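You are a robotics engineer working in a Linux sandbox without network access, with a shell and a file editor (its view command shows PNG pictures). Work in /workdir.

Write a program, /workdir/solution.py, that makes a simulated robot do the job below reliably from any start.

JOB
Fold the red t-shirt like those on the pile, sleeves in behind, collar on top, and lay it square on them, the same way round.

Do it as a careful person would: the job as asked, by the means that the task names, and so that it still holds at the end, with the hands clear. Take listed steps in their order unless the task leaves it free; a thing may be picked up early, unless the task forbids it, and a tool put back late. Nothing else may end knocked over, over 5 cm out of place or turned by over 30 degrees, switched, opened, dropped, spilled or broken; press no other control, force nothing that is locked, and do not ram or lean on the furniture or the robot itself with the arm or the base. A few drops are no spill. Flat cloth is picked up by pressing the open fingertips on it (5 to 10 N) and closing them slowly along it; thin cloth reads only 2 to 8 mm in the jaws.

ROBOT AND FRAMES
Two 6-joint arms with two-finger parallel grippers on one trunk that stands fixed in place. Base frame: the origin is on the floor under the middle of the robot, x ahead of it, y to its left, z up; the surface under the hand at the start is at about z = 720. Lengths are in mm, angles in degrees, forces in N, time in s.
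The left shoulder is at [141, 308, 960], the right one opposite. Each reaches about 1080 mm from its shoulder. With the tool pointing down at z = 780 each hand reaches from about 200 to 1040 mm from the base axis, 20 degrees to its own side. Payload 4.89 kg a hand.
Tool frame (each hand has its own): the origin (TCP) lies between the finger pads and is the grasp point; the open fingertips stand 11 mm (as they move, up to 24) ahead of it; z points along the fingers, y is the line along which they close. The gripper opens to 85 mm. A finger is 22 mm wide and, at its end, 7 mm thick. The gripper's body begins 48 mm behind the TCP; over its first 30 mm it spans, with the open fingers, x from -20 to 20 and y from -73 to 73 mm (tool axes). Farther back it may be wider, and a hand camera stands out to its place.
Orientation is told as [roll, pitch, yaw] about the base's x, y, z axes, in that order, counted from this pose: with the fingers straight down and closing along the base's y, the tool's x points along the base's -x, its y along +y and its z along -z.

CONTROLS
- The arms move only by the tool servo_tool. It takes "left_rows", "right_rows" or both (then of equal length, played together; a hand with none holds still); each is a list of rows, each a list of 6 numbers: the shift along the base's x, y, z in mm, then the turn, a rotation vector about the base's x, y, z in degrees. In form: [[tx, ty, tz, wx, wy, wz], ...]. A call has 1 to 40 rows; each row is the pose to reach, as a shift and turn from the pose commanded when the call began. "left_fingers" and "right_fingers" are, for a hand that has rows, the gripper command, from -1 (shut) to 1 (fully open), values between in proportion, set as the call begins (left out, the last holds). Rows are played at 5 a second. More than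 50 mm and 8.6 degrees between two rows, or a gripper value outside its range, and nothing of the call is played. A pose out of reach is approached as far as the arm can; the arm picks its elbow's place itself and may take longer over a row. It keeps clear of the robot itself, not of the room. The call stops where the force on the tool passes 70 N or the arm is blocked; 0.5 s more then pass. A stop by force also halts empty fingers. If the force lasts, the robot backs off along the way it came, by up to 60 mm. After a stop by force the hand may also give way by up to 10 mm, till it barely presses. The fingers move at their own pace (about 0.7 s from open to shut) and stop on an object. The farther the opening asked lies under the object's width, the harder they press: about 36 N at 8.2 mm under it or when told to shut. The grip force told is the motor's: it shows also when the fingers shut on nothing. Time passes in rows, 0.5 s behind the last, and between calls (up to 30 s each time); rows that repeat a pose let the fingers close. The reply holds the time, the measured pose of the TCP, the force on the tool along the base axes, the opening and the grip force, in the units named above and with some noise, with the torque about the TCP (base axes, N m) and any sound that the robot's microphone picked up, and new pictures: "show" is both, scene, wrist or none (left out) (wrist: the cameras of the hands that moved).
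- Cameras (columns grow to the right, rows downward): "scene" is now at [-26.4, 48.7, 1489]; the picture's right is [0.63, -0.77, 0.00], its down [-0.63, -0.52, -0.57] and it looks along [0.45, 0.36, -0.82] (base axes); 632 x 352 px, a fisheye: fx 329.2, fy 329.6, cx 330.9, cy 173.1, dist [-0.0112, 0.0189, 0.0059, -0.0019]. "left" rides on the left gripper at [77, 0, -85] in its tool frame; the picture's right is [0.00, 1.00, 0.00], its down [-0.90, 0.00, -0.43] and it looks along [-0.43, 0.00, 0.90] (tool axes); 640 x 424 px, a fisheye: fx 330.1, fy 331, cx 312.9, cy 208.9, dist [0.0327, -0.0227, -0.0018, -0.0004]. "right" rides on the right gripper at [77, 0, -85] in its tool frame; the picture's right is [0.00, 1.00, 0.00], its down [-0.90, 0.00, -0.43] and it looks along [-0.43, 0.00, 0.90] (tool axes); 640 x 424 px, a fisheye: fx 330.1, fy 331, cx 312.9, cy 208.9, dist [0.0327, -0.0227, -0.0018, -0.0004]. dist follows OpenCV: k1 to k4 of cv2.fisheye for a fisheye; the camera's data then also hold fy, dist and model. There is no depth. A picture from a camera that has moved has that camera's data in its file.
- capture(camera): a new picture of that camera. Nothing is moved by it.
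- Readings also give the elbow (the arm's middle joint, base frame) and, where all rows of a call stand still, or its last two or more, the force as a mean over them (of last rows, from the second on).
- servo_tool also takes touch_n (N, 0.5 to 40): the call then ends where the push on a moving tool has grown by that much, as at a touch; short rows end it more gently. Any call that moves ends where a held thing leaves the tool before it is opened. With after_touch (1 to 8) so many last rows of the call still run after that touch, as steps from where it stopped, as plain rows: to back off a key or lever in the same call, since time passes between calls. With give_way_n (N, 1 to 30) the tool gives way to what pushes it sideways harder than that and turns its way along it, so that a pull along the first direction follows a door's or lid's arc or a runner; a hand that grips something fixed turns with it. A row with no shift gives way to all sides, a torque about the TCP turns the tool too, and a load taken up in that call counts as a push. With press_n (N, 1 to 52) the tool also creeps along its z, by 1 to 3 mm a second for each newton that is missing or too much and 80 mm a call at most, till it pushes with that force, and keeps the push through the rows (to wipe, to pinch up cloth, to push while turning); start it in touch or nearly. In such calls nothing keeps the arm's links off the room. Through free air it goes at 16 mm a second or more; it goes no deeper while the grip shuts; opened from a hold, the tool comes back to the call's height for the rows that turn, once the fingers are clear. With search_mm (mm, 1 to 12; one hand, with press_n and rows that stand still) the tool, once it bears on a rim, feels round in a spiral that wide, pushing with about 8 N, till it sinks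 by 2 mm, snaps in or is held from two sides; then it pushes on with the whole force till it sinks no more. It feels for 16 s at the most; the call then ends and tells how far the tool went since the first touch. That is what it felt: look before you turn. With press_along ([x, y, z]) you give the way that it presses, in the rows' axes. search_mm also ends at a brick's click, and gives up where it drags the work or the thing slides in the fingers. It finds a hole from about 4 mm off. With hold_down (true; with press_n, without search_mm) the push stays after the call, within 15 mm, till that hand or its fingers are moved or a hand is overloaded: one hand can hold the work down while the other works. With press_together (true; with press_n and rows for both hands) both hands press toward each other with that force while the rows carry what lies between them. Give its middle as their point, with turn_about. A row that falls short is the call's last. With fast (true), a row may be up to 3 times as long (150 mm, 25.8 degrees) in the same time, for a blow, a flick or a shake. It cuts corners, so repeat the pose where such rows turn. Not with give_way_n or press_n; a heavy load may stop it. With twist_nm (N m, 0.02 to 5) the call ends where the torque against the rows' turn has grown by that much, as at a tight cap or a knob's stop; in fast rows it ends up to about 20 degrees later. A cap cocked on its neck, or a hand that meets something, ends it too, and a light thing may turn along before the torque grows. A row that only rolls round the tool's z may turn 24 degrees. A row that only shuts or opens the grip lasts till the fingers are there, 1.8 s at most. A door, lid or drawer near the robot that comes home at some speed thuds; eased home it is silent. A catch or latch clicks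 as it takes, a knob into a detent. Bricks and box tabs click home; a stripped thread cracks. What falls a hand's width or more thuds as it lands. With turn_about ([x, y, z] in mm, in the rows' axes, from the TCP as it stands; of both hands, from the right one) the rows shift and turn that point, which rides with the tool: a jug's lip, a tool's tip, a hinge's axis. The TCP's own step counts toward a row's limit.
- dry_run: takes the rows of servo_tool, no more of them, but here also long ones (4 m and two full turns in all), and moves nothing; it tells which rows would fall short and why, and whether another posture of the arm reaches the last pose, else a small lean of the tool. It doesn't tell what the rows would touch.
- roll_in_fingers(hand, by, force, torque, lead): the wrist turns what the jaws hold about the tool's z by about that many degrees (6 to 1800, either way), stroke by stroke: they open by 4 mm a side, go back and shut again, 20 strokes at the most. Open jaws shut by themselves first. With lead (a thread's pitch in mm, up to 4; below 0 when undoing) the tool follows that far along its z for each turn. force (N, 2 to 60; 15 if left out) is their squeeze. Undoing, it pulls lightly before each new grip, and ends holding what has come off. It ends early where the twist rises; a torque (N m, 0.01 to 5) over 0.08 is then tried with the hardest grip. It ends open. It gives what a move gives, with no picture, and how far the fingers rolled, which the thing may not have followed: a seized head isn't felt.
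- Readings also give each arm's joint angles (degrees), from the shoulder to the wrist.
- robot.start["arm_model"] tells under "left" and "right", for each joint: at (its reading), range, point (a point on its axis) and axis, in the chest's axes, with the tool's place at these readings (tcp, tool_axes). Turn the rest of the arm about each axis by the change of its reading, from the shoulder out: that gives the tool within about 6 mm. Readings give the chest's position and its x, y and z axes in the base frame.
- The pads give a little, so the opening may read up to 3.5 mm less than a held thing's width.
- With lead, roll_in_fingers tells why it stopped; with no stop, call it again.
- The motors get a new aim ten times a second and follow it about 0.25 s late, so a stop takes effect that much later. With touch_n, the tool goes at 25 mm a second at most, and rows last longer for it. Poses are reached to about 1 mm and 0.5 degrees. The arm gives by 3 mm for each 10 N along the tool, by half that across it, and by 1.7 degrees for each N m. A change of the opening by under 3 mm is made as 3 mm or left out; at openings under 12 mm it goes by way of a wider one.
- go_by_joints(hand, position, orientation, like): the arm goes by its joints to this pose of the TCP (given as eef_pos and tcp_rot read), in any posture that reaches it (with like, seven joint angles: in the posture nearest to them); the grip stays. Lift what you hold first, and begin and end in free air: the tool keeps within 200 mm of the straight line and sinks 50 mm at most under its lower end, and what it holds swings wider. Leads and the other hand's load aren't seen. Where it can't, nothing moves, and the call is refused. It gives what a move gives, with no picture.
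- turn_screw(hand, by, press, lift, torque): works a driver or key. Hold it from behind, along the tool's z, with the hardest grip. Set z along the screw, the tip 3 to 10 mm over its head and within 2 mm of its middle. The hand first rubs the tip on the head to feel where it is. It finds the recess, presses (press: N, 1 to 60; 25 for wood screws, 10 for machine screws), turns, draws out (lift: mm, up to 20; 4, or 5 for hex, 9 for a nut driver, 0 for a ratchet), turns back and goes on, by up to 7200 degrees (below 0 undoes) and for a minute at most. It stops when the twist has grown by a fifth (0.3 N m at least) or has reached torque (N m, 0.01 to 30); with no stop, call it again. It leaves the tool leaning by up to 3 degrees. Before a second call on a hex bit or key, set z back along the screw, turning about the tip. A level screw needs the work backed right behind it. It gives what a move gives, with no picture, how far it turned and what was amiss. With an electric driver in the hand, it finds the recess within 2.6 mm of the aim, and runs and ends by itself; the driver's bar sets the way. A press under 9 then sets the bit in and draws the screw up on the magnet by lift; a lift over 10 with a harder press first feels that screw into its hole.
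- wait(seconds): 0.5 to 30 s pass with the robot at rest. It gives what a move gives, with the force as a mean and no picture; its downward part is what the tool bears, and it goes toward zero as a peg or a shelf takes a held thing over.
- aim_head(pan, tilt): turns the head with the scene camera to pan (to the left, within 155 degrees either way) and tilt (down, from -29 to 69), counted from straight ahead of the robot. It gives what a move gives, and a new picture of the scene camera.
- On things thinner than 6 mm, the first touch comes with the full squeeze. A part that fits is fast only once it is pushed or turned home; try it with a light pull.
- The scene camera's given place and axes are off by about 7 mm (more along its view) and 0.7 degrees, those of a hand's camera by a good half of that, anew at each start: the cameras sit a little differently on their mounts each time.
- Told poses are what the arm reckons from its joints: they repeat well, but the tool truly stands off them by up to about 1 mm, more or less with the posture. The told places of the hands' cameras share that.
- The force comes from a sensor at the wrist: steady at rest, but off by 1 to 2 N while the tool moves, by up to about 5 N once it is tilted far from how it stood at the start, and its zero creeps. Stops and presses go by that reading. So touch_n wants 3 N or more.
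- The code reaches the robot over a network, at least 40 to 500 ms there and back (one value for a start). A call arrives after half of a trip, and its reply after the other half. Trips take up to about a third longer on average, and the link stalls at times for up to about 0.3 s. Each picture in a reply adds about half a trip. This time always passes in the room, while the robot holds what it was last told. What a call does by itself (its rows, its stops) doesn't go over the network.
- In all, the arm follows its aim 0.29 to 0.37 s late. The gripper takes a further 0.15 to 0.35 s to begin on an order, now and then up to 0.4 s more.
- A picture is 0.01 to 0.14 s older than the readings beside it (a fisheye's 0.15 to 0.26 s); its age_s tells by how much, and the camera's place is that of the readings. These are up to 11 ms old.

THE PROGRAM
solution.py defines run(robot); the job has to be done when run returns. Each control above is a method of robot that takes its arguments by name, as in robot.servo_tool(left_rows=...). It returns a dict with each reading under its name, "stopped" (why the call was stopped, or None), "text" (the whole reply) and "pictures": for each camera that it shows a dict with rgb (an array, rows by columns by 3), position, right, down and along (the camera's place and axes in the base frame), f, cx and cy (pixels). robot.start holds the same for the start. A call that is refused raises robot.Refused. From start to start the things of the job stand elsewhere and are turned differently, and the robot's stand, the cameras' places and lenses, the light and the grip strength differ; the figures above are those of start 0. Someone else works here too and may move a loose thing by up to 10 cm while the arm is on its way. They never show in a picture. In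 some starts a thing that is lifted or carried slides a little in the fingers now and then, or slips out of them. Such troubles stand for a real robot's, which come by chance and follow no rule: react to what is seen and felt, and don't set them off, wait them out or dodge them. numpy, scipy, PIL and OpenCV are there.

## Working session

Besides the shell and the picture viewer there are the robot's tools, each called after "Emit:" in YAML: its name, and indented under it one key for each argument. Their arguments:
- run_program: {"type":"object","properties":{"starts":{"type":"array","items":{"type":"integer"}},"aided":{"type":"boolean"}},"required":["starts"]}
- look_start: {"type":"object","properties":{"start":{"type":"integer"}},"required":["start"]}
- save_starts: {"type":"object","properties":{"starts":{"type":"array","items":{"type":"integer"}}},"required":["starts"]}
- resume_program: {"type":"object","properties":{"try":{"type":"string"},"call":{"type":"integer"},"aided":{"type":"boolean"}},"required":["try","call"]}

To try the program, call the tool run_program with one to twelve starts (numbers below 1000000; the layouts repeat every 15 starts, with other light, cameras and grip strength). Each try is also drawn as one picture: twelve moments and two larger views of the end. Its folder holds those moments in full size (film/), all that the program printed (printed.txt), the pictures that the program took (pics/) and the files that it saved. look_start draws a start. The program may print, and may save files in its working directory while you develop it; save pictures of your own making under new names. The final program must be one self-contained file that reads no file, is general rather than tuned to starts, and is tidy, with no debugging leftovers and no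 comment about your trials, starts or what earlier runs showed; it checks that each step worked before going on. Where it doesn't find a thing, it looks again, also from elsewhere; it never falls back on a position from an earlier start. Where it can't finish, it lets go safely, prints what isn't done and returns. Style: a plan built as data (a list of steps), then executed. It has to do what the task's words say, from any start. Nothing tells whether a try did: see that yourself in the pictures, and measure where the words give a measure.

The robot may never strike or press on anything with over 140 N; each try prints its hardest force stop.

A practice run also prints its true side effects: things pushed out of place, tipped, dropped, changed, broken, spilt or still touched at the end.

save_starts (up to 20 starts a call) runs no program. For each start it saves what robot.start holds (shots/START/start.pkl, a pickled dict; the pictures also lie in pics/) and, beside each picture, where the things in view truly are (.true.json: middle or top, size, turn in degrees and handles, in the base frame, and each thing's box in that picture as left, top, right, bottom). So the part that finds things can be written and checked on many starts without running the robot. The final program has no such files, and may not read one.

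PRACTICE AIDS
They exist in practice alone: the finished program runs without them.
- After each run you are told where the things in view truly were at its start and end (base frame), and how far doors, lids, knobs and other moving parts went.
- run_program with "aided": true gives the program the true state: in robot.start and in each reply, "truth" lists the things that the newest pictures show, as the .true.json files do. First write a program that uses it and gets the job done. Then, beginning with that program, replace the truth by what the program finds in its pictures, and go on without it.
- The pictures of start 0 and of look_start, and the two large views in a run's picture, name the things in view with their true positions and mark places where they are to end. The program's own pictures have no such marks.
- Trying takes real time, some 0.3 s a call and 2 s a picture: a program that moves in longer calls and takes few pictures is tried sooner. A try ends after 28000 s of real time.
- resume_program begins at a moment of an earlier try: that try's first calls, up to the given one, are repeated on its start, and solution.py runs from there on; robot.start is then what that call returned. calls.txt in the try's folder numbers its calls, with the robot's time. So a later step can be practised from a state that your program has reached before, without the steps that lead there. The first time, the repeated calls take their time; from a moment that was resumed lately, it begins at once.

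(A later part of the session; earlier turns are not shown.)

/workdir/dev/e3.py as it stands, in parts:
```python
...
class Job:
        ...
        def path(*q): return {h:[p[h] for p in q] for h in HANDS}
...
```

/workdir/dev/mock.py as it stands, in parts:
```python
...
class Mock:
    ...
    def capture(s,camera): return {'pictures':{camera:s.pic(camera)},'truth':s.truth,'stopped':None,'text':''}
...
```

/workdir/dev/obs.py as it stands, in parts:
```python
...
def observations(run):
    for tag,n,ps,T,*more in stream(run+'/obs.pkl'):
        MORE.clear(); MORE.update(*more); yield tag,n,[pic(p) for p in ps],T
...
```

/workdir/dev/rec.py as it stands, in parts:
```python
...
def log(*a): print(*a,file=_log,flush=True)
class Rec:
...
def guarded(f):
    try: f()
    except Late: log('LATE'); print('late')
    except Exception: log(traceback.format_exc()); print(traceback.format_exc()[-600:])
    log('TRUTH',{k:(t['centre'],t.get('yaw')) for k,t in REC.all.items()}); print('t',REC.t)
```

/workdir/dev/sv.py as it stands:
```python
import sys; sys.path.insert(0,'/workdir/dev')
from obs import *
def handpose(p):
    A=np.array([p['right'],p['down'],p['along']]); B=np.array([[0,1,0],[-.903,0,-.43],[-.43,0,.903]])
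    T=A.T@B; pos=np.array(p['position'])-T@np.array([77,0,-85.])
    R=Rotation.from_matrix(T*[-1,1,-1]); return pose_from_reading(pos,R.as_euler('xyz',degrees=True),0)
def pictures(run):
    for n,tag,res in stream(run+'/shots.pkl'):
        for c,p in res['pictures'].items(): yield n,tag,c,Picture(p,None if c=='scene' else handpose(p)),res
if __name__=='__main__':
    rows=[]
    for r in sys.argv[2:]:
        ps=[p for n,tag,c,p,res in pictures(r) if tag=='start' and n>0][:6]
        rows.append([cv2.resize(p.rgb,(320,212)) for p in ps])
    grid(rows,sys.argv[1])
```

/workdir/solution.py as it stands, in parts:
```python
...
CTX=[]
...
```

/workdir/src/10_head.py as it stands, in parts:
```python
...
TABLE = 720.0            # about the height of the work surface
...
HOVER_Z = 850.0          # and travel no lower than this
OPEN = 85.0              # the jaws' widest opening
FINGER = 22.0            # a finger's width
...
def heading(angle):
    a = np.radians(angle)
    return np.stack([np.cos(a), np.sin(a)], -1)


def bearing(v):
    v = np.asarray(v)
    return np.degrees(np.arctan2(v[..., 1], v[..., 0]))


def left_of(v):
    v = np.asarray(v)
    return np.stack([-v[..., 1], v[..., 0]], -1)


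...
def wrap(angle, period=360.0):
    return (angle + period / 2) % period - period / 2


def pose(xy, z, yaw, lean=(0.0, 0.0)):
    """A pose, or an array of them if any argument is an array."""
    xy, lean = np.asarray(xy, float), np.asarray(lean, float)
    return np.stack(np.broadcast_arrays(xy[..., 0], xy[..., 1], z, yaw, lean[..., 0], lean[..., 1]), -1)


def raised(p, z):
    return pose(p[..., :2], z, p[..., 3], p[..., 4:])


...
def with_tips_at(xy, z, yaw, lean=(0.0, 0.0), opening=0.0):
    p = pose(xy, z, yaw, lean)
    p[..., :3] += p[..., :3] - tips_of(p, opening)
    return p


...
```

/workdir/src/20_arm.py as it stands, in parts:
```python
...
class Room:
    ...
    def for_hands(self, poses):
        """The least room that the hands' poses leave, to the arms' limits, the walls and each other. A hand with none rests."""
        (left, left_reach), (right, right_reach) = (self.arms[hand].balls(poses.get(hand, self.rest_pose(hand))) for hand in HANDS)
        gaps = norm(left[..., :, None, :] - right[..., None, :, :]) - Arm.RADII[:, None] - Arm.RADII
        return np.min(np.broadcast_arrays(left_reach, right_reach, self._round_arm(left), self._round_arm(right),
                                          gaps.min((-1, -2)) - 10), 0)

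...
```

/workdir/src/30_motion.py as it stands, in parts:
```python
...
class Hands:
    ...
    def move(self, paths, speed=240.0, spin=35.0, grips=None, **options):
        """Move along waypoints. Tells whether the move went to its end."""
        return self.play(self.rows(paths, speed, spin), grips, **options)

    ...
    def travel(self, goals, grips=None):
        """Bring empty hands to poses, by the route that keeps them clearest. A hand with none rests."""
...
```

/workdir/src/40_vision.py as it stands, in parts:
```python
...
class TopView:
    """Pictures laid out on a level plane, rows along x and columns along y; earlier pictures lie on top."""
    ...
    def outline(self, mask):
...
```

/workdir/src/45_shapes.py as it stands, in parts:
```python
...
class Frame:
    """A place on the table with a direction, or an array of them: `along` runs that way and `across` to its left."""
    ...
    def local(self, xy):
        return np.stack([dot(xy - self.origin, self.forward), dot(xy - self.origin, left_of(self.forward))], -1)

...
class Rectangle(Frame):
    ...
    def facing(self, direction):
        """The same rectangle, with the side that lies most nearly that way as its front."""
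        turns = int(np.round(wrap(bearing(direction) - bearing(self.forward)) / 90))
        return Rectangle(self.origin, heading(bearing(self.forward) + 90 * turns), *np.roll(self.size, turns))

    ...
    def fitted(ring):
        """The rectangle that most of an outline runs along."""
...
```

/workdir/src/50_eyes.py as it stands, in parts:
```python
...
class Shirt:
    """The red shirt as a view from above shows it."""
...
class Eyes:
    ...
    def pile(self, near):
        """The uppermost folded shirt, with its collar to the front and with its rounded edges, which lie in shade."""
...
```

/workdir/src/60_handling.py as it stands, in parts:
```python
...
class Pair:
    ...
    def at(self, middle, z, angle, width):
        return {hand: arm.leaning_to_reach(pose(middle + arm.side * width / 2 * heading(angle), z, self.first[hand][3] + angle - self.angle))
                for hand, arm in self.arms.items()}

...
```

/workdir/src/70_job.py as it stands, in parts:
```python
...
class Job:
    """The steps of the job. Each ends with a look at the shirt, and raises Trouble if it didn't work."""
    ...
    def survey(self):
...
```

```bash
cd /workdir && cat dev/rec.py dev/sm.py dev/fin.py dev/off.py; ls runs | tail -30
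```

```text
# ======== practice only
import pickle, time, sys, traceback
_log=open('log.txt','w'); _obs=open('obs.pkl','wb'); np.set_printoptions(precision=1,suppress=True,linewidth=200)
def log(*a): print(*a,file=_log,flush=True)
class Rec:
    def __init__(s,robot):
        global REC; REC=s
        s._r=robot; s.start=robot.start; s.Refused=robot.Refused; s.tag='start'; s.t0=time.time(); s.n=0; s.truth=None; s.t=robot.start.get('t'); s.all={}
        s.f=open('shots.pkl','wb'); s.keep('start',robot.start)
    def keep(s,name,res):
        for t in res.get('truth') or []:
            s.all[t['name']]=t
            if 'red' in t['name']: s.truth=t
        if res.get('pictures'): pickle.dump((s.n,s.tag,res),s.f); s.f.flush()
    def __getattr__(s,name):
        def call(**k):
            res=getattr(s._r,name)(**k)
            if name=='dry_run': log('   dry:',res['text'][:400].replace('\n',' / ')); return res
            s.n+=1; s.keep(name,res); s.t=res.get('t',s.t)
            if 'left_eef_pos' in res:
                o=' '.join(f'{a}={round(v,2) if isinstance(v,float) else v}' for a,v in k.items() if 'rows' not in a and a!='fast').replace('_fingers','')
                f=lambda v:' '.join(f'{x:.0f}' for x in v)
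                st=res['stopped'] or ''
                log(f"#{s.n} [{time.time()-s.t0:.0f}] t={res['t']} n={max([len(v) for a,v in k.items() if 'rows' in a] or [0])} {o} {'touch' if 'as much as' in st else 'STOP '+st[:200] if st else ''}",
                    *[f"|{h[0]} {f(res[h+'_eef_pos'][:2])} {res[h+'_eef_pos'][2]} r {f(res[h+'_tcp_rot'])} F {f(res[h+'_force'])} w{res[h+'_gripper_width']}" for h in HANDS if h+'_rows' in k])
                extra=[l for l in res['text'].split('\n') if not l.startswith(('t:','left_','right_','chest','head','stopped')) and 'joints allow' not in l and l.strip() and 'picture' not in l]
                if extra: log('     ',' / '.join(extra)[:300])
            return res
        return call
_LAST=[]
def _keep(cls):
    init=cls.__init__
    def f(s,pictures,*a): init(s,pictures,*a); s.pictures=pictures
    cls.__init__=f
_keep(TopView)
class Late(BaseException): pass
def _fmt(x):
    if isinstance(x,Rectangle): return f'R({x.origin.round(1)} {bearing(x.forward):.1f} {x.size.round(1)})'
    if isinstance(x,Frame): return f'F({x.origin.round(1)} {bearing(x.forward):.1f})'
    if isinstance(x,tuple): return '('+' '.join(map(_fmt,x))+')'
    if isinstance(x,(float,np.floating)): return f'{x:.2f}'
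    if isinstance(x,np.ndarray): return str(x) if x.size<7 else ''
    return str(x) if isinstance(x,(int,str,np.bool_,type(None))) else ''
def _trace(cls,name,tag=True):
    f=getattr(cls,name)
    def g(s,*a,**k):
        if tag: REC.tag=name; log('>>',name,*map(_fmt,a))
        try: r=f(s,*a,**k)
        except Trouble as e: log('!! trouble in',name,e); raise
        if r is not None or not tag: log('  =',name,_fmt(r))
        return r
    setattr(cls,name,g)
def _looked(f):
    def g(s,*a,**k):
        r=f(s,*a,**k); sh=s.shirt; T=REC.truth
        log('OBS',REC.tag,REC.n,sh.middle,'area',sh.area,'print',sh.print_area,{k:v for k,v in (T or {}).items() if k not in('name','corners','box')})
        pickle.dump((REC.tag,REC.n,[vars(p) for p in sh.view.pictures],T,dict(z=sh.view.z,middle=sh.middle,pile=s.room.pile.corners(),top=s.room.pile_top)),_obs); _obs.flush()
        F=lambda f:None if f is None else [*f.origin.round(1).tolist(),round(float(bearing(f.forward)),2),*getattr(f,'size',np.zeros(0)).round(1).tolist()]
        log('CTX',REC.n,dict(at=s.hands.at['left'][:3].round().tolist(),right=s.hands.at['right'][:3].round().tolist(),error={h:v.round(2).tolist() for h,v in s.eyes.error.items()},mat=F(s.room.mat),pile=F(s.room.pile),top=float(s.room.pile_top),near=sh.middle.round().tolist(),z=float(sh.view.z),frame=F(s.frame),laid=F(s.laid),moves=[m and m.__func__.label for m in s.moves]))
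        if REC.t>CAP: raise Late()
        return r
    return g
CAP=1e9
Job.look=_looked(Job.look)
for _n in [n for n in vars(Job) if not n.endswith(('room','plan')) and n.startswith(('hold_','fold_','turn_','survey','draw_','stack','stop_','shove_','return_','route_','lift','take_','inspect','smooth','square'))]: _trace(Job,_n); getattr(Job,_n).label=_n
for _c,_ns in ((Job,'neck flat_frame folded'),(Eyes,'mat pile has_moved spot_pile'),(Handling,'feel_height put_down'),(Hands,'can_follow'),(Pattern,'find_sleeve'),(Outline,'edge')):
    for _n in _ns.split(): _trace(_c,_n,False)
_fh=Pattern.find_hem
def _find_hem(o): r=_fh(o); log('  = find_hem',_fmt(r)); return r
Pattern.find_hem=staticmethod(_find_hem)
_pu=Handling.push
def _push(s,sh,*a): log('  push',_fmt(sh.piles[0]),'->',_fmt(sh.piles[-1]),a); r=_pu(s,sh,*a); return r
Handling.push=_push
def resumed(robot):
    """a Job for a resumed try, from the embedded context"""
    now=robot.wait(seconds=0.5); c=min(CTX,key=lambda c:norm(np.array(c['at'])-now['left_eef_pos'])+norm(np.array(c.get('right',now['right_eef_pos']))-now['right_eef_pos'])); log('context',c)
    p=dict(rgb=np.zeros((9,9,3),'u1'),position=np.zeros(3),right=[1,0,0],down=[0,1,0],along=[0,0,1],f=9,cx=4,cy=4)
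    robot.start=dict(now,arm_model=ARM_MODEL,pictures={h:p for h in (*HANDS,'scene')}); robot.start['chest position']=[0,0,960.]
    J=Job(robot); J.eyes.mount={h:np.array([77.,0,-85]) for h in HANDS}; J.eyes.error={h:np.array(v) for h,v in c['error'].items()}
    R=lambda q:q and (Rectangle(q[:2],heading(q[2]),*q[3:]) if q[3:] else Frame(q[:2],heading(q[2]))); J.room.set_mat(R(c['mat'])); J.room.pile=R(c['pile']); J.room.pile_top=c.get('top',762.)
    J.frame,J.laid=R(c.get('frame')),R(c.get('laid')); J.moves=[m and getattr(J,m) for m in c.get('moves',[])]
    return J,c
def guarded(f):
    try: f()
    except Late: log('LATE'); print('late')
    except Exception: log(traceback.format_exc()); print(traceback.format_exc()[-600:])
    log('TRUTH',{k:(t['centre'],t.get('yaw')) for k,t in REC.all.items()}); print('t',REC.t)
import sys,re
for r in sys.argv[1:]:
    L=open(f'/workdir/runs/{r}/log.txt').read().split('\n'); out=[]; t=0
    for l in L:
        m=re.match(r'#\d+ \[(\d+)\] t=([\d.]+)',l)
        if m: t=float(m.group(2))
        if l.startswith('>> '): out.append(l.split()[1].replace('hold_by_','').replace('_onto_pile','').replace('draw_out','draw').replace('fold_side','side'))
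        elif l.startswith('OBS'): m=re.search(r"'lies_open': ([\d.]+)",l); out[-1]+=f"#{l.split()[2]}"+(f"({float(m.group(1))*100:.0f})" if m else '')
        elif l.startswith('!!'):
            s='!'+' '.join(l.split()[4:])[:44]+'!'
            if not out[-1].startswith(s): out.append(s)
        elif 'has_moved True' in l: out.append('MOVED')
        elif ' STOP ' in l: out.append('STOP['+l.split(' STOP ')[1][:70]+']')
    print(r.split('start')[1],f't={t:.0f}:',' '.join(out)); print()
"""fin.py out RUN... : every view of a packet on the pile, against the true pile"""
import sys,re,ast; sys.path.insert(0,'/workdir/dev')
from sv import *
ims=[]
for r in sys.argv[2:]:
  O=[(o,dict(MORE)) for o in observations('runs/'+r)]
  t=[t for q in stream(f'runs/{r}/shots.pkl') for t in q[2].get('truth') or [] if 'teal' in t['name']]
  last=-99
  for (tag,n,ps,T),M in O:
    if M['z']<760 or n-last<7: continue
    last=n
    S=Rectangle(M['pile'].mean(0),unit(M['pile'][0]-M['pile'][1]),norm(M['pile'][0]-M['pile'][1]),norm(M['pile'][1]-M['pile'][2])); row=[]
    tt=[x for q in stream(f'runs/{r}/shots.pkl') if q[0]<=n for x in q[2].get('truth') or [] if 'teal' in x['name']]
    P=Rectangle(tt[-1]['centre'][:2],heading(tt[-1]['yaw']+90),229,189) if tt else Rectangle(S.origin,S.forward,229,189)
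    if norm(P.origin-S.origin)>25: P=Rectangle(S.origin,S.forward,229,189)
    if norm(P.origin-M['middle'])>60: continue
    sh=Shirt(TopView(ps,P.origin,220,772,1.)); L=P.local(sh.outline.ring); K=Rectangle.fitted(sh.outline.ring).facing(P.forward)
    print(r,n,tag[:4],f"back {L[:,0].min()+114.5:4.0f} front {L[:,0].max()-114.5:4.0f} right {L[:,1].min()+94.5:4.0f} left {L[:,1].max()-94.5:4.0f} fit {K.size.round()} turn {wrap(bearing(K.forward)-bearing(P.forward)):.1f} out {K.distance(sh.outline.ring).max():.0f}",
          *([f"| mid {P.local(np.array(T['centre'][:2])).round()} top {T['top_z']} hem {P.local(np.array(T['own_corners'])[:2,:2]).round().tolist()} neck {P.local(np.array(T['neck'][:2])).round()} pile {P.local(S.origin).round()} {wrap(bearing(S.forward)-bearing(P.forward)):.1f}"] if T else []))
    g=np.arange(160,-160,-1.); pts=P.at(g[:,None]+0*g,g[None]+0*g[:,None]); v=TopView(ps,P.origin,240,772,1.); im=cv2.remap(v.rgb,v.cells(pts)[...,::-1].astype('f4'),None,cv2.INTER_LINEAR)
    cv2.rectangle(im,(160-94,160-114),(160+94,160+114),(255,255,255),1); cv2.putText(im,f"{r} #{n} {tag[:4]}",(2,12),0,.45,(255,255,255))
    if T:
        for c,q in zip(((0,255,255),(0,255,255),(255,255,0),(255,255,0)),T['own_corners']): cv2.circle(im,tuple((160-P.local(np.array(q[:2]))[::-1]).astype(int).tolist()),2,c,-1)
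    ims.append(im)
grid([ims[i:i+4] for i in range(0,len(ims),4)],sys.argv[1])
"""a Job at a logged moment, without a robot"""
import sys,re,ast; sys.path.insert(0,'/workdir/dev')
from h3 import *
import obs
class Done(BaseException): pass
def at(run,n):
    L=open(f'/workdir/runs/{run}/log.txt').read(); c=ast.literal_eval(re.search(rf'^CTX {n} (.*)',L,re.M).group(1))
    R=lambda q:q and (Rectangle(q[:2],heading(q[2]),*q[3:]) if q[3:] else Frame(q[:2],heading(q[2])))
    J=job(0); J.room.set_mat(R(c['mat'])); J.room.pile=R(c['pile']); J.room.pile_top=c['top']; J.pattern=Pattern(); J.chance=np.random.default_rng(0)
    J.frame,J.laid=R(c['frame']),R(c['laid']); J.moves=[m and getattr(J,m,None) for m in c['moves']]; J.trail=[]
    for tag,k,ps,T in obs.observations('/workdir/runs/'+run):
        if k==n: J.shirt=Shirt(TopView(ps,np.array(c['near']),480,c['z'],2.)); J.T=T
    def hover(poses,o): print('   hover',{h:p.round().tolist() for h,p in poses.items()}); raise Done
    J.handling.hover=hover
    return J
022_start25
022_start26
022_start27
022_start28
023_start17
024_start17
025_start30
025_start31
025_start32
025_start34
025_start35
025_start36
025_start37
025_start38
025_start39
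025_start41
025_start44
025_start56
026_start60
026_start61
026_start62
026_start64
026_start65
026_start67
026_start68
026_start69
026_start70
026_start71
026_start72
026_start74
```

```bash
cd /workdir && python3 dev/sm.py $(ls runs | grep ^026) ; rm -f view/*.png; python3 dev/fin.py view/a.png $(ls runs | grep ^026)
```

```text
60 t=485: survey#26(24) return_pile draw#36(44) ends#53(70) sleeves#70(68) hem#84(87) side#99(72) side#111(54) stack#126(31) inspect !the shirt does not lie square on the pile!#131(31) return_pile take_off_pile#143(35) draw#153(32) ends#170(61) draw#180(40) ends#197(62) sleeves#214(71)

61 t=246: survey#26(24) return_pile draw#36(41) ends#53(62) sleeves#70(65) hem#84(88) side#96(74) side#108(53) stack#123(31) inspect return_pile return_pile

62 t=372: survey#26(24) return_pile draw#36(44) ends#53(53) draw#63(37) sleeves#77(71) hem#91(90) side#103(73) side#115(52) stack route_to_berth shove_pile#138(29) inspect return_pile shove_pile#148(28) shove_pile#156(28) shove_pile#164(28) shove_pile#172(28) return_pile

64 t=234: survey#26(24) return_pile draw#36(41) ends#53(59) sleeves#67(66) hem#81(87) side#95(72) side#107(51) stack#122(28) inspect return_pile return_pile

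65 t=306: survey#26(24) return_pile draw#36(49) ends#53(59) sleeves#70(66) hem#84(89) side#98(72) side#110(53) stack#125(30) inspect return_pile return_pile

67 t=244: survey#26(24) return_pile draw#36(45) ends#53(61) sleeves#70(64) hem#84(90) side#98(73) side#110(54) stack#125(32) inspect return_pile return_pile

68 t=496: survey#27(24) return_pile draw#37(42) ends#54(65) sleeves#71(83) hem#85(86) side#97(73) !the side is not folded straight!#102(73) return_pile draw#112(40) ends#129(69) sleeves#146(93) hem !the hands have no room to lift the shirt by !#151(93) hem !the hands have no room to lift the shirt by !#156(93) draw#166(41) draw#176(37) ends#193(65) sleeves#210(74) hem !the hands have no room to lift the shirt by !#215(74) hem !the hands have no room to lift the shirt by !#220(74) draw#230(37) draw#240(38)

69 t=514: survey#26(24) return_pile draw#36(41) ends#53(55) sleeves#70(66) hem#84(89) side#100(73) side#112(52) stack#127(30) inspect !something sticks out of the folded shirt!#132(30) return_pile take_off_pile#144(41) draw#154(47) ends#171(60) sleeves#188(67) hem#202(90) side#218(74)

70 t=211: survey#26(24) return_pile draw#36(40) ends#50(68) hem#64(90) side#76(75) side#88(51) stack#103(29) inspect return_pile return_pile

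71 t=402: survey#27(24) return_pile draw#37(44) ends#54(70) sleeves#71(87) hem#85(90) side#97(75) side#110(52) stack route_to_berth shove_pile route_to_berth shove_pile route_to_berth shove_pile#146(30) inspect return_pile shove_pile#155(30) shove_pile#163(29) shove_pile#171(30) return_pile

72 t=484: survey#26(24) return_pile draw#36(46) ends STOP[stopped in row 6 (right hand): the held thing left the tool; the comma] !a move with the shirt was stopped, or the sh!#55(47) draw !no hand gets at this place!#60(47) draw#70(47) draw#80(34) sleeves#97(60) draw#107(36) sleeves#124(44) draw#134(38) ends#151(53) draw#161(25) draw#171(51) ends#188(52) draw#198(46) ends#215(64) sleeves#229(87)

74 t=442: survey#26(24) return_pile draw#36(48) ends#53(52) draw#64(40) ends#81(49) draw#92(49) ends#109(64) sleeves#126(70) hem#140(88) side#152(75) side#164(52) stack#178(30) inspect return_pile return_pile

026_start60 126 stac back    2 front    4 right  -28 left   10 fit [215. 211.] turn 0.8 out 11 | mid [-6. -1.] top 796.0 hem [[85.0, 43.0], [88.0, -89.0]] neck [106.   3.] pile [ 2. -1.] -0.1
026_start61 123 stac back    1 front    8 right   -8 left   14 fit [218. 201.] turn -1.2 out 13 | mid [-9.  5.] top 797.0 hem [[83.0, 98.0], [85.0, -41.0]] neck [109.  -3.] pile [-0.  1.] 0.3
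026_start62 138 shov back    2 front    8 right    2 left    7 fit [217. 188.] turn -0.1 out 15 | mid [-11.   4.] top 800.0 hem [[87.0, 52.0], [60.0, -46.0]] neck [107.   8.] pile [-0. -2.] -0.0
026_start62 148 shov back   -9 front   -2 right  -21 left  -10 fit [219. 188.] turn -4.0 out 14 | mid [-16. -13.] top 800.0 hem [[85.0, 27.0], [51.0, -69.0]] neck [102. -16.] pile [0. 0.] 0.0
026_start62 156 shov back   -1 front    7 right  -17 left   -9 fit [218. 188.] turn -1.3 out 14 | mid [-10. -14.] top 800.0 hem [[89.0, 31.0], [60.0, -67.0]] neck [108. -11.] pile [0. 0.] 0.0
026_start62 164 shov back   -0 front    9 right  -16 left   -7 fit [219. 188.] turn 1.3 out 14 | mid [-10. -14.] top 800.0 hem [[86.0, 35.0], [61.0, -63.0]] neck [107.  -6.] pile [0. 0.] 0.0
026_start62 172 shov back   -1 front   12 right  -20 left   -6 fit [219. 188.] turn 3.7 out 15 | mid [-10. -15.] top 800.0 hem [[84.0, 39.0], [64.0, -61.0]] neck [107.  -1.] pile [0. 0.] 0.0
026_start64 122 stac back    2 front    4 right   -2 left    5 fit [218. 185.] turn -1.8 out 11 | mid [-9.  3.] top 803.0 hem [[79.0, 67.0], [83.0, -31.0]] neck [109.   1.] pile [-1. -1.] 0.4
026_start65 125 stac back    0 front    5 right   -6 left   12 fit [222. 195.] turn -0.5 out 9 | mid [-9.  3.] top 796.0 hem [[64.0, 44.0], [81.0, -62.0]] neck [111.   8.] pile [-0. -1.] -0.0
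026_start67 125 stac back    4 front   15 right  -20 left   11 fit [225. 205.] turn -0.6 out 12 | mid [-3. -1.] top 797.0 hem [[73.0, 38.0], [56.0, -60.0]] neck [120.  -0.] pile [ 4. -2.] -0.8
026_start69 127 stac back   -1 front    1 right  -35 left    1 fit [215. 201.] turn -0.6 out 19 | mid [-6. -7.] top 796.0 hem [[81.0, 41.0], [78.0, -111.0]] neck [103. -11.] pile [-0. -1.] 0.3
026_start70 103 stac back    2 front   -1 right   -1 left   10 fit [216. 187.] turn 1.7 out 10 | mid [-8.  1.] top 800.0 hem [[73.0, 40.0], [75.0, -37.0]] neck [107. -12.] pile [-4.  2.] 1.0
026_start71 146 shov back   -5 front    2 right  -17 left   -1 fit [220. 188.] turn 1.1 out 13 | mid [-11.  -6.] top 794.0 hem [[81.0, 50.0], [81.0, -79.0]] neck [107.  -4.] pile [-2. -0.] 1.3
026_start71 155 shov back   -7 front   -1 right  -31 left  -10 fit [221. 188.] turn -3.0 out 13 | mid [-14. -18.] top 794.0 hem [[81.0, 32.0], [73.0, -97.0]] neck [104. -24.] pile [0. 0.] 0.0
026_start71 163 shov back    5 front    6 right  -29 left  -20 fit [217. 182.] turn -2.5 out 10 | mid [ -4. -25.] top 793.0 hem [[89.0, 26.0], [83.0, -102.0]] neck [113. -29.] pile [0. 0.] 0.0
026_start71 171 shov back   -9 front   -0 right  -18 left  -10 fit [220. 183.] turn 4.5 out 10 | mid [-14. -20.] top 793.0 hem [[72.0, 44.0], [80.0, -88.0]] neck [103. -10.] pile [0. 0.] 0.0
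026_start74 178 stac back    4 front   14 right    2 left   12 fit [223. 185.] turn 2.8 out 11 | mid [-4.  3.] top 794.0 hem [[76.0, 52.0], [66.0, -44.0]] neck [118.   1.] pile [-1.  2.] 0.8
```

View /workdir/view/a.png

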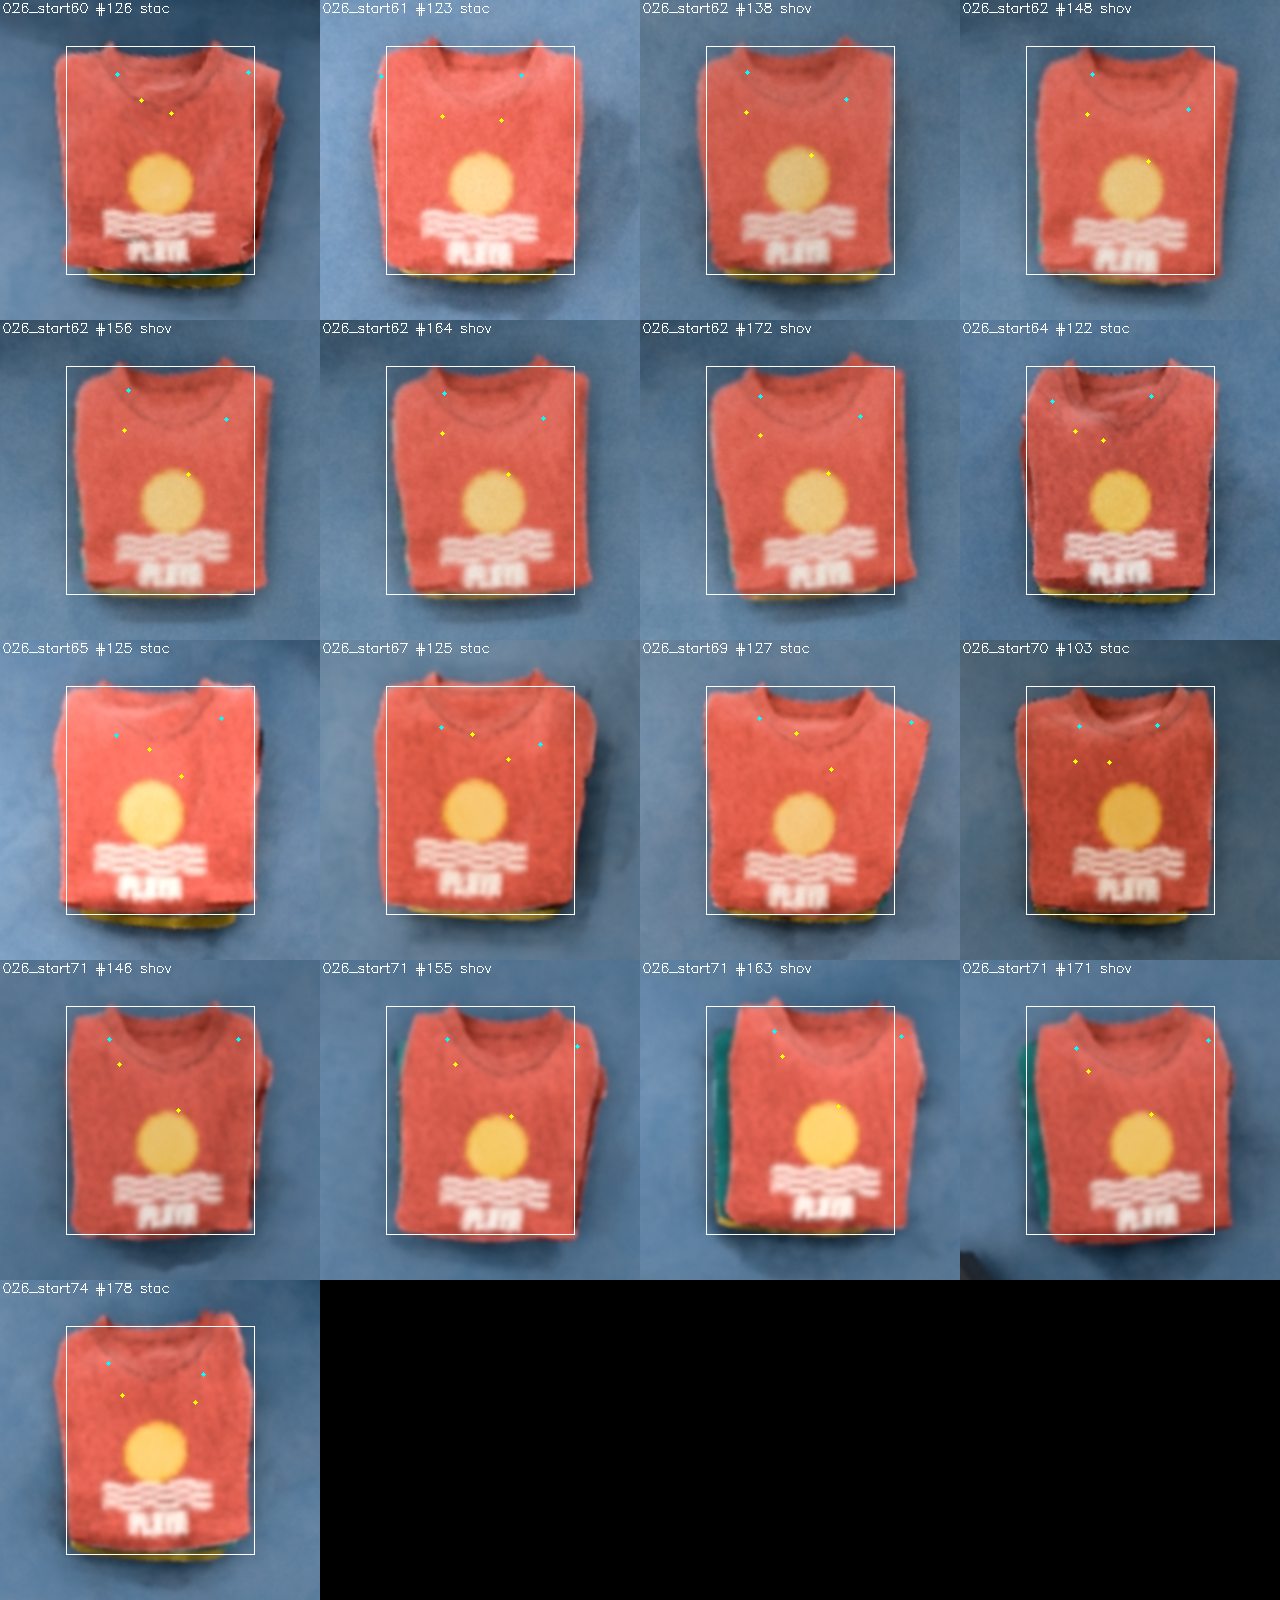

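```bash
cd /workdir && cat > dev/k23.py <<'E'
"""hem corners / sleeve tips across the strip after the second fold, and on the pile"""
import sys,re,ast,glob; sys.path.insert(0,'/workdir/dev')
from sv import *
for r in sys.argv[1:]:
    L=open(f'runs/{r}/log.txt').read()
    O=list(observations('runs/'+r))
    for i,(tag,n,ps,T) in enumerate(O[:-1]):
        if tag=='fold_side' and O[i-1][0]=='fold_side' and T and O[i+1][3] and O[i+1][0] in('stack','shove_pile'):
            c=ast.literal_eval(re.search(rf'^CTX {n} (.*)',L,re.M).group(1))
            sh=Shirt(TopView(ps,np.array(c['near']),480,c['z'],2.)); K=Rectangle.fitted(sh.outline.ring).facing(heading(c['frame'][2]))
            n2=O[i+1][1]; T2=O[i+1][3]; c2=ast.literal_eval(re.search(rf'^CTX {n2} (.*)',L,re.M).group(1)); P=Frame(c2['pile'][:2],heading(c2['pile'][2]))
            seg=L[L.index(f'CTX {n} '):L.index(f'CTX {n2} ')]
            m=[l for l in seg.split('\n') if 'left=-1.0 right=-1.0' in l or 'right=-1.0 left=-1.0' in l]
            ls=seg.split('\n'); j=ls.index(m[-1])
            print(r[4:],n,'w',K.size[1].round(),'before',K.local(np.array(T['own_corners'])[:,:2])[:,1].round(),'after',P.local(np.array(T2['own_corners'])[:,:2])[:,1].round(), re.findall(r'\|(\w) \S+ (\S+) (\S+) r.*?F \S+ \S+ (\S+) w(\S+)',ls[j]),re.findall(r'w(\d\S+)',ls[j+1]))
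E
python3 dev/k23.py $(ls runs | grep -E '^02[1256]'); grep -n -A22 '>> stack' runs/026_start69/log.txt | cut -c1-220 | head -40
```

```text
138:>> stack
139-  = folded R([577.2 233.2] -13.8 [441.6 181. ])
140-#113 [2293] t=258.5 n=7 left=1.0 right=1.0  |l 486 480 1219.6 r -0 0 8 F 0 0 -0 w85.0 |r 662 -241 1129.6 r 0 6 17 F 0 0 0 w85.0
141-  = pile R([ 691.9 -232.2] 10.3 [227.7 189.5])
142-#115 [2301] t=262.8 n=9 left=0.32 right=0.32  |l 580 301 809.6 r 0 0 -104 F 0 -0 0 w56.6 |r 548 172 808.1 r 0 0 76 F -0 0 1 w56.2
143-   dry: every row is in reach
144-  = can_follow True
145-  = has_moved False
146-  = has_moved False
147-#118 [2309] t=265.2 n=1   |l 580 301 762.3 r 0 0 -104 F 0 0 0 w56.6 |r 548 172 762.3 r 0 0 76 F -0 0 0 w56.2
148-#119 [2327] t=267.2 n=6 touch_n=6 touch |l 581 301 744.3 r 0 0 -104 F -1 0 3 w56.6
149-#120 [2344] t=269.3 n=6 touch_n=6 touch |r 548 172 744.8 r 0 0 76 F -0 -0 3 w56.2
150-#121 [2393] t=273.4 n=1 left=-1.0 right=-1.0  |l 581 301 748.6 r 0 0 -104 F -1 0 10 w6.6 |r 549 172 748.5 r -0 0 76 F -1 -1 10 w5.9
151-#122 [2484] t=282.4 n=40   |l 604 -180 822.2 r 26 0 -80 F 1 0 0 w6.2 |r 628 -311 820.7 r -26 0 100 F -1 1 0 w4.3
152-#123 [2497] t=283.5 n=1   |l 583 -184 804.6 r 28 0 -80 F 1 -0 0 w6.2 |r 607 -315 804.9 r -28 0 100 F -0 1 1 w4.3
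153-#124 [2524] t=286.5 n=7 left=-0.29 right=-0.29  |l 544 -192 849.8 r 28 0 -80 F -1 0 -0 w30.4 |r 567 -323 849.3 r -28 0 100 F -1 0 0 w30.4
154-#125 [2527] t=290.2 n=10 left=1.0 right=1.0  |l 553 -4 1219.9 r -17 -9 -17 F 2 0 2 w85.0 |r 612 -314 1219.1 r 12 6 -18 F -0 0 1 w84.6
155-OBS stack 127 [ 690.9 -235.2] area 42368.0 print 3748.0 {'centre': [687.0, -239.0, 774.0], 'top_z': 796.0, 'own_corners': [[765.0, -177.0, 773.0], [788.0, -327.0, 748.0], [757.0, -216.0, 771.0], [728.0, -257.0, 767.0
156-CTX 127 {'at': [553.0, -4.0, 1220.0], 'right': [613.0, -314.0, 1220.0], 'error': {'left': [2.87, -4.46], 'right': [-5.84, -2.05]}, 'mat': [635.9, -11.6, -0.25, 787.5, 1197.1], 'pile': [691.9, -232.2, 10.26, 227.7, 18
157->> inspect
158-!! trouble in folded something sticks out of the folded shirt
159-!! trouble in inspect something sticks out of the folded shirt
160-#128 [2535] t=294.1 n=6 left=0.18  |l 553 -4 1220.0 r -17 -9 -17 F 2 0 1 w49.9Traceback (most recent call last):
  File "/workdir/dev/k23.py", line 14, in <module>
    ls=seg.split('\n'); j=ls.index(m[-1])
                                   ~^^^^
IndexError: list index out of range
```

```bash
cd /workdir && sed -i "s/m=\[l for l in seg.split('\\\\n') if .*/m=[l for l in seg.split('\\\\n') if re.search(r'(left|right)=-1.0 (left|right)=-1.0',l)]\n            if not m: continue/" dev/k23.py && python3 dev/k23.py $(ls runs | grep -E '^02[1256]')
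```

```text
start34 247 w 179.0 before [ 45. -40.  47. -53.] after [ 47. -68.  33. -19.] [('l', '244', '747.9', '9', '6.6'), ('r', '121', '747.8', '10', '8.2')] ['6.2', '7.0']
start35 110 w 181.0 before [ 34. -38.  61. -55.] after [ 52. -45.  26. -31.] [('l', '299', '747.5', '11', '6.1'), ('r', '168', '747.8', '10', '6.1')] ['5.6', '5.1']
start37 111 w 176.0 before [103. -71.  32.   0.] after [ 112. -100.   28.   16.] [('l', '258', '748.0', '10', '6.1'), ('r', '132', '748.3', '11', '6.3')] ['5.7', '6.1']
start38 130 w 182.0 before [ 70. -71.  42. -52.] after [ 76. -62.  41. -14.] [('l', '-24', '748.4', '9', '6.9'), ('r', '-151', '748.2', '11', '7.6')] ['6.3', '7.3']
start39 89 w 186.0 before [ 39. -33.  41. -40.] after [ 50. -73.  21. -24.] [('l', '321', '748.2', '10', '6.5'), ('r', '184', '748.6', '9', '6.1')] ['6.1', '6.1']
start44 134 w 188.0 before [ 75. -65.  34.  24.] after [ 87. -81.  19.  17.] [('l', '315', '748.1', '9', '6.8'), ('r', '179', '748.1', '8', '6.5')] ['6.5', '6.0']
start56 122 w 179.0 before [ 45. -48.  46.  43.] after [  47. -113.   21.   38.] [('l', '-148', '748.5', '8', '6.8'), ('r', '-248', '748.2', '12', '6.4')] []
start60 111 w 189.0 before [ 37. -41.  59. -54.] after [ 44. -88.  20. -10.] [('l', '374', '748.2', '10', '6.8'), ('r', '234', '747.8', '9', '6.4')] ['6.4', '6.0']
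start61 108 w 186.0 before [ 55. -46.  60. -59.] after [ 97. -43.  37. -23.] [('l', '170', '748.5', '9', '6.5'), ('r', '33', '748.4', '12', '6.5')] ['6.0', '6.0']
start62 115 w 178.0 before [ 38. -46.  60. -19.] after [ 54. -44.  55. -10.] [('l', '-67', '748.0', '8', '7.1'), ('r', '-197', '748.7', '13', '7.6')] ['6.9', '6.9']
start64 107 w 178.0 before [ 36. -19.  59.  56.] after [ 68. -31.  46.  17.] [('l', '246', '748.0', '10', '5.5'), ('r', '119', '748.8', '10', '6.3')] ['5.5', '5.9']
start65 110 w 185.0 before [ 29. -39.  19. -49.] after [ 45. -61.  12. -21.] [('l', '311', '748.5', '9', '7.6'), ('r', '175', '748.5', '10', '7.1')] ['7.1', '6.4']
start67 110 w 188.0 before [ 37. -45.  50. -36.] after [ 41. -58.  10. -26.] [('l', '199', '747.9', '10', '7.2'), ('r', '59', '748.5', '9', '6.1')] ['6.7', '6.1']
start69 112 w 181.0 before [ 31. -48.  49. -50.] after [  41. -110.    4.  -31.] [('l', '301', '748.6', '10', '6.6'), ('r', '172', '748.5', '10', '5.9')] ['6.2', '4.3']
start70 88 w 182.0 before [ 34. -45.  34. -12.] after [ 37. -40.  41.   8.] [('l', '244', '748.0', '8', '6.6'), ('r', '111', '748.3', '11', '8.4')] ['6.3', '7.3']
start71 110 w 175.0 before [ 46. -26.  65. -10.] after [ 49. -80.  40. -18.] [('l', '-153', '748.9', '9', '6.9'), ('r', '-280', '748.0', '11', '7.2')] ['6.9', '7.2']
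start74 164 w 179.0 before [ 29. -32.  50. -61.] after [ 49. -47.  35. -38.] [('l', '232', '748.3', '10', '7.2'), ('r', '103', '748.4', '9', '6.8')] ['6.8', '6.1']
```

```bash
cd /workdir && for s in 62 71; do grep -n -A9 '^  push' runs/026_start$s/log.txt | grep -E 'push|touch_n' | cut -c1-200; tail -2 runs/026_start$s/log.txt | cut -c1-400; done; ls runs/026_start62 runs/026_start62/film; grep -c . runs/026_start62/calls.txt; sed -n '138,152p' runs/026_start62/calls.txt | cut -c1-150
```

```text
154:  push R([ 382.5 -684.8] -54.9 [228.2 190.4]) -> R([ 571.7 -378.5] -8.5 [228.2 190.4]) (np.False_,)
157-#120 [2410] t=246.9 n=9 touch_n=6  |r 268 -765 737.4 r 0 18 -145 F -1 -1 1 w85.3
158-#121 [2427] t=255.7 n=40 touch_n=15  |r 434 -658 737.3 r -0 18 -125 F -1 -2 0 w85.3
159-#122 [2446] t=264.5 n=40 touch_n=15  |r 549 -500 737.7 r -0 18 -100 F -1 -2 0 w85.3
160-#123 [2450] t=265.9 n=3 touch_n=15  |r 556 -487 737.7 r -0 18 -99 F -1 -2 0 w85.3
183:  push R([ 566.6 -387.9] -7.0 [228.8 189.1]) -> R([ 382.5 -684.8] -56.6 [228.8 189.1]) (np.True_,)
186-#141 [2704] t=306.8 n=9 touch_n=6  |r 584 -250 737.5 r -0 18 83 F -0 0 1 w84.8
187-#142 [2797] t=315.6 n=40 touch_n=15  |r 568 -447 737.6 r -0 18 60 F 0 2 1 w84.8
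188-#143 [2926] t=324.4 n=40 touch_n=15  |r 476 -621 737.6 r -0 18 34 F 1 0 0 w84.8
189-#144 [2932] t=325.4 n=1 touch_n=15  |r 473 -625 737.7 r -0 18 33 F 1 1 0 w85.3
195:  push R([ 363.6 -690.3] -56.6 [228.8 189.1]) -> R([ 379.7 -680.3] -59.4 [228.8 189.1]) (np.True_,)
198-#151 [2949] t=336.6 n=9 touch_n=6  |r 249 -766 735.5 r 0 9 -147 F -1 -1 1 w84.8
199-#152 [2958] t=339.4 n=10 touch_n=15  |r 287 -735 736.0 r -0 9 -150 F -0 -1 1 w84.8
205:  push R([ 364.3 -690.3] -59.4 [228.8 189.1]) -> R([ 380.5 -681.3] -62.2 [228.8 189.1]) (np.True_,)
208-#159 [2980] t=350.5 n=9 touch_n=6  |r 246 -760 736.2 r -0 9 -150 F -1 -0 1 w84.8
209-#160 [2991] t=353.3 n=10 touch_n=15  |r 286 -731 736.4 r -0 9 -152 F -1 -1 1 w84.8
215:  push R([ 364.1 -690. ] -62.2 [228.8 189.1]) -> R([ 380.9 -681.6] -64.9 [228.8 189.1]) (np.True_,)
218-#167 [3015] t=364.4 n=9 touch_n=6  |r 243 -754 735.9 r -0 9 -152 F -0 -0 1 w84.8
219-#168 [3027] t=367.2 n=10 touch_n=15  |r 284 -727 735.9 r -0 9 -155 F -1 -0 1 w84.8
>> return_pile
TRUTH {'red t-shirt': ([363.0, -679.0, 777.0], None), 'folded teal t-shirt': ([380.0, -679.0, 751.0], -149.0), 'folded yellow t-shirt': ([377.0, -679.0, 730.0], -150.0), 'frog game leaflet': ([-36.0, -1003.0, 853.0], -135.0), 'green game deck': ([-202.0, -810.0, 760.0], -135.0), 'deck rest': ([-202.0, -810.0, 731.0], -135.0)}
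144:  push R([ 172.4 -755.6] -18.8 [226.9 185.4]) -> R([ 245.5 -788.1] -29.1 [226.9 185.4]) (np.False_,)
147-#115 [2376] t=252.4 n=9 touch_n=6  |r 26 -706 734.7 r 0 0 161 F 0 0 1 w85.2
148-#116 [2387] t=257.8 n=23 touch_n=15  |r 136 -728 734.3 r -0 -0 151 F -1 1 1 w85.2
156:  push R([ 247.4 -787.8] -27.0 [225.8 184.4]) -> R([ 344.5 -660.6] -47.7 [225.8 184.4]) (np.False_,)
159-#122 [2409] t=271.8 n=9 touch_n=6  |r 186 -908 736.1 r 0 9 -117 F 0 0 0 w85.2
160-#123 [2425] t=280.6 n=40 touch_n=15  |r 267 -732 736.1 r -0 9 -137 F -0 0 0 w85.2
167:  push R([ 341.7 -662.5] -44.7 [225.3 187.4]) -> R([ 459.  -453.1] -13.8 [225.3 187.4]) (np.False_,)
170-#129 [2445] t=294.4 n=9 touch_n=6  |r 244 -760 737.7 r 0 18 -135 F 1 0 0 w85.2
171-#130 [2458] t=303.2 n=40 touch_n=15  |r 390 -625 737.3 r 0 18 -114 F -0 -0 0 w85.2
172-#131 [2466] t=307.3 n=16 touch_n=15  |r 433 -558 737.4 r -0 18 -104 F -0 -1 0 w85.2
195:  push R([ 450.2 -458.9] -11.7 [224. 186.]) -> R([ 341.7 -662.5] -44.4 [224. 186.]) (np.True_,)
198-#149 [2669] t=347.2 n=9 touch_n=6  |r 477 -325 737.2 r 0 18 78 F -0 1 1 w85.2
199-#150 [2761] t=356.0 n=40 touch_n=15  |r 446 -519 737.4 r 0 18 56 F 0 2 1 w85.2
200-#151 [2813] t=359.8 n=15 touch_n=15  |r 416 -586 737.4 r 0 18 46 F 1 1 1 w85.2
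206:  push R([ 329.7 -667.9] -44.4 [224. 186.]) -> R([ 247.4 -787.8] -24.5 [224. 186.]) (np.True_,)
209-#158 [2835] t=371.4 n=9 touch_n=6  |r 425 -571 737.5 r 0 18 45 F -0 0 1 w85.2
210-#159 [2923] t=379.6 n=37 touch_n=15  |r 292 -691 737.4 r 0 18 66 F 0 2 1 w85.2
216:  push R([ 244.1 -805.2] -24.5 [224. 186.]) -> R([ 169.4 -760.8] -37.0 [224. 186.]) (np.True_,)
219-#166 [2943] t=391.6 n=9 touch_n=6  |r 384 -870 736.2 r -0 9 -25 F -0 1 1 w85.2
220-#167 [3007] t=397.4 n=25 touch_n=15  |r 268 -836 736.3 r 0 9 -37 F 0 -1 0 w85.2
>> return_pile
TRUTH {'red t-shirt': ([146.0, -768.0, 773.0], None), 'folded teal t-shirt': ([176.0, -755.0, 751.0], -122.0), 'folded yellow t-shirt': ([183.0, -753.0, 730.0], -123.0), 'green game deck': ([-272.0, -951.0, 760.0], -135.0), 'game leg': ([-388.0, -841.0, 770.0], -135.0), 'deck rest': ([-272.0, -951.0, 731.0], -135.0), 'frog game leaflet': ([-107.0, -1145.0, 853.0], -135.0)}
runs/026_start62:
calls.txt
film
film.png
log.txt
obs.pkl
pics
printed.txt
shots.pkl
solution.py

runs/026_start62/film:
00_0s.png
01_21s.png
02_44s.png
03_67s.png
04_85s.png
05_102s.png
06_144s.png
07_177s.png
08_213s.png
09_265s.png
10_333s.png
11_372s.png
175
138 295.9 s servo_tool
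139 299.8 s servo_tool
140 299.9 s capture
141 300.1 s capture
142 303.1 s servo_tool
143 304.2 s servo_tool
144 306.8 s servo_tool
145 315.6 s servo_tool
146 324.4 s servo_tool
147 325.4 s servo_tool
148 327.2 s servo_tool
149 329.8 s servo_tool
150 329.9 s capture
151 330.1 s capture
152 332.8 s servo_tool
```

```bash
cd /workdir && cat > dev/p1.py <<'E'
def run(robot):
    robot=Rec(robot); guarded(lambda:trial(robot))
def trial(robot):
    J=Job(robot); J.survey(); H=J.hands; pile=J.room.pile
    way=-left_of(pile.forward); gone=0
    for lean in (18.,0.,30.):
        edge=pile.origin+way*(gone-pile.size[1]/2)
        ahead,up=FINGER/2*heading(lean); yaw=wrap(bearing(way)+180)
        P=lambda d:with_tips_at(edge+way*(d-ahead),TABLE+4+up,yaw,lean*way,OPEN)
        eye=pose(edge+way*40-pile.forward*175,815,bearing(pile.forward),58*pile.forward)
        log('room',J.room.for_hands({'left':eye,'right':P(0)}))
        H.travel({'right':raised(P(-30),HOVER_Z),'left':raised(eye,900)},grips={'right':OPEN,'left':OPEN})
        H.move({'left':[eye]},speed=25,touch_n=6)
        H.move({'right':[raised(P(-30),790)]}); H.move({'right':[P(-30)]},speed=25,touch_n=6)
        for d in (-5,10,45):
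            H.move({'right':[P(d)]},speed=25,touch_n=15)
            r=robot.capture(camera='left'); log('lean',lean,'d',d,'edge',edge+way*d,[(t['name'],t['centre'],t.get('size')) for t in r.get('truth',[]) if 'folded' in t['name']])
        gone+=45
        H.move({'right':[P(10),raised(P(10),HOVER_Z)]})
    H.move({'left':[raised(H.at['left'],950)]})
E
python3 dev/build.py dev/p1.py
```

```text
(no output)
```

Emit:
run_program:
  starts: [6]
  aided: true

```text
start 6: the program ran to its end; ended at 94 s after 60 calls; force stops 0; side effects: beach pile was pushed out of place; picture: runs/027_start6/film.png
truly, at the start (base frame, mm): red t-shirt middle [659.0, 150.0, 746.0], its own corners (two of the hem, then the upper outer ends) [[677.0, 144.0, 721.0], [641.0, 200.0, 721.0], [618.0, 235.0, 725.0], [728.0, 79.0, 721.0]], the middle of its top edge [654.0, 265.0, 721.0], 24% lying open; folded teal t-shirt middle [719.0, -170.0, 751.0], turned -105.0 degrees; folded yellow t-shirt middle [717.0, -168.0, 730.0], turned -107.0 degrees
truly, at the end (base frame, mm): red t-shirt middle [659.0, 150.0, 746.0], its own corners (two of the hem, then the upper outer ends) [[677.0, 144.0, 721.0], [641.0, 200.0, 721.0], [618.0, 235.0, 725.0], [728.0, 79.0, 721.0]], the middle of its top edge [654.0, 265.0, 721.0], 24% lying open; folded teal t-shirt middle [684.0, -298.0, 751.0], turned -105.0 degrees; folded yellow t-shirt middle [683.0, -297.0, 730.0], turned -108.0 degrees
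t 93.6
```

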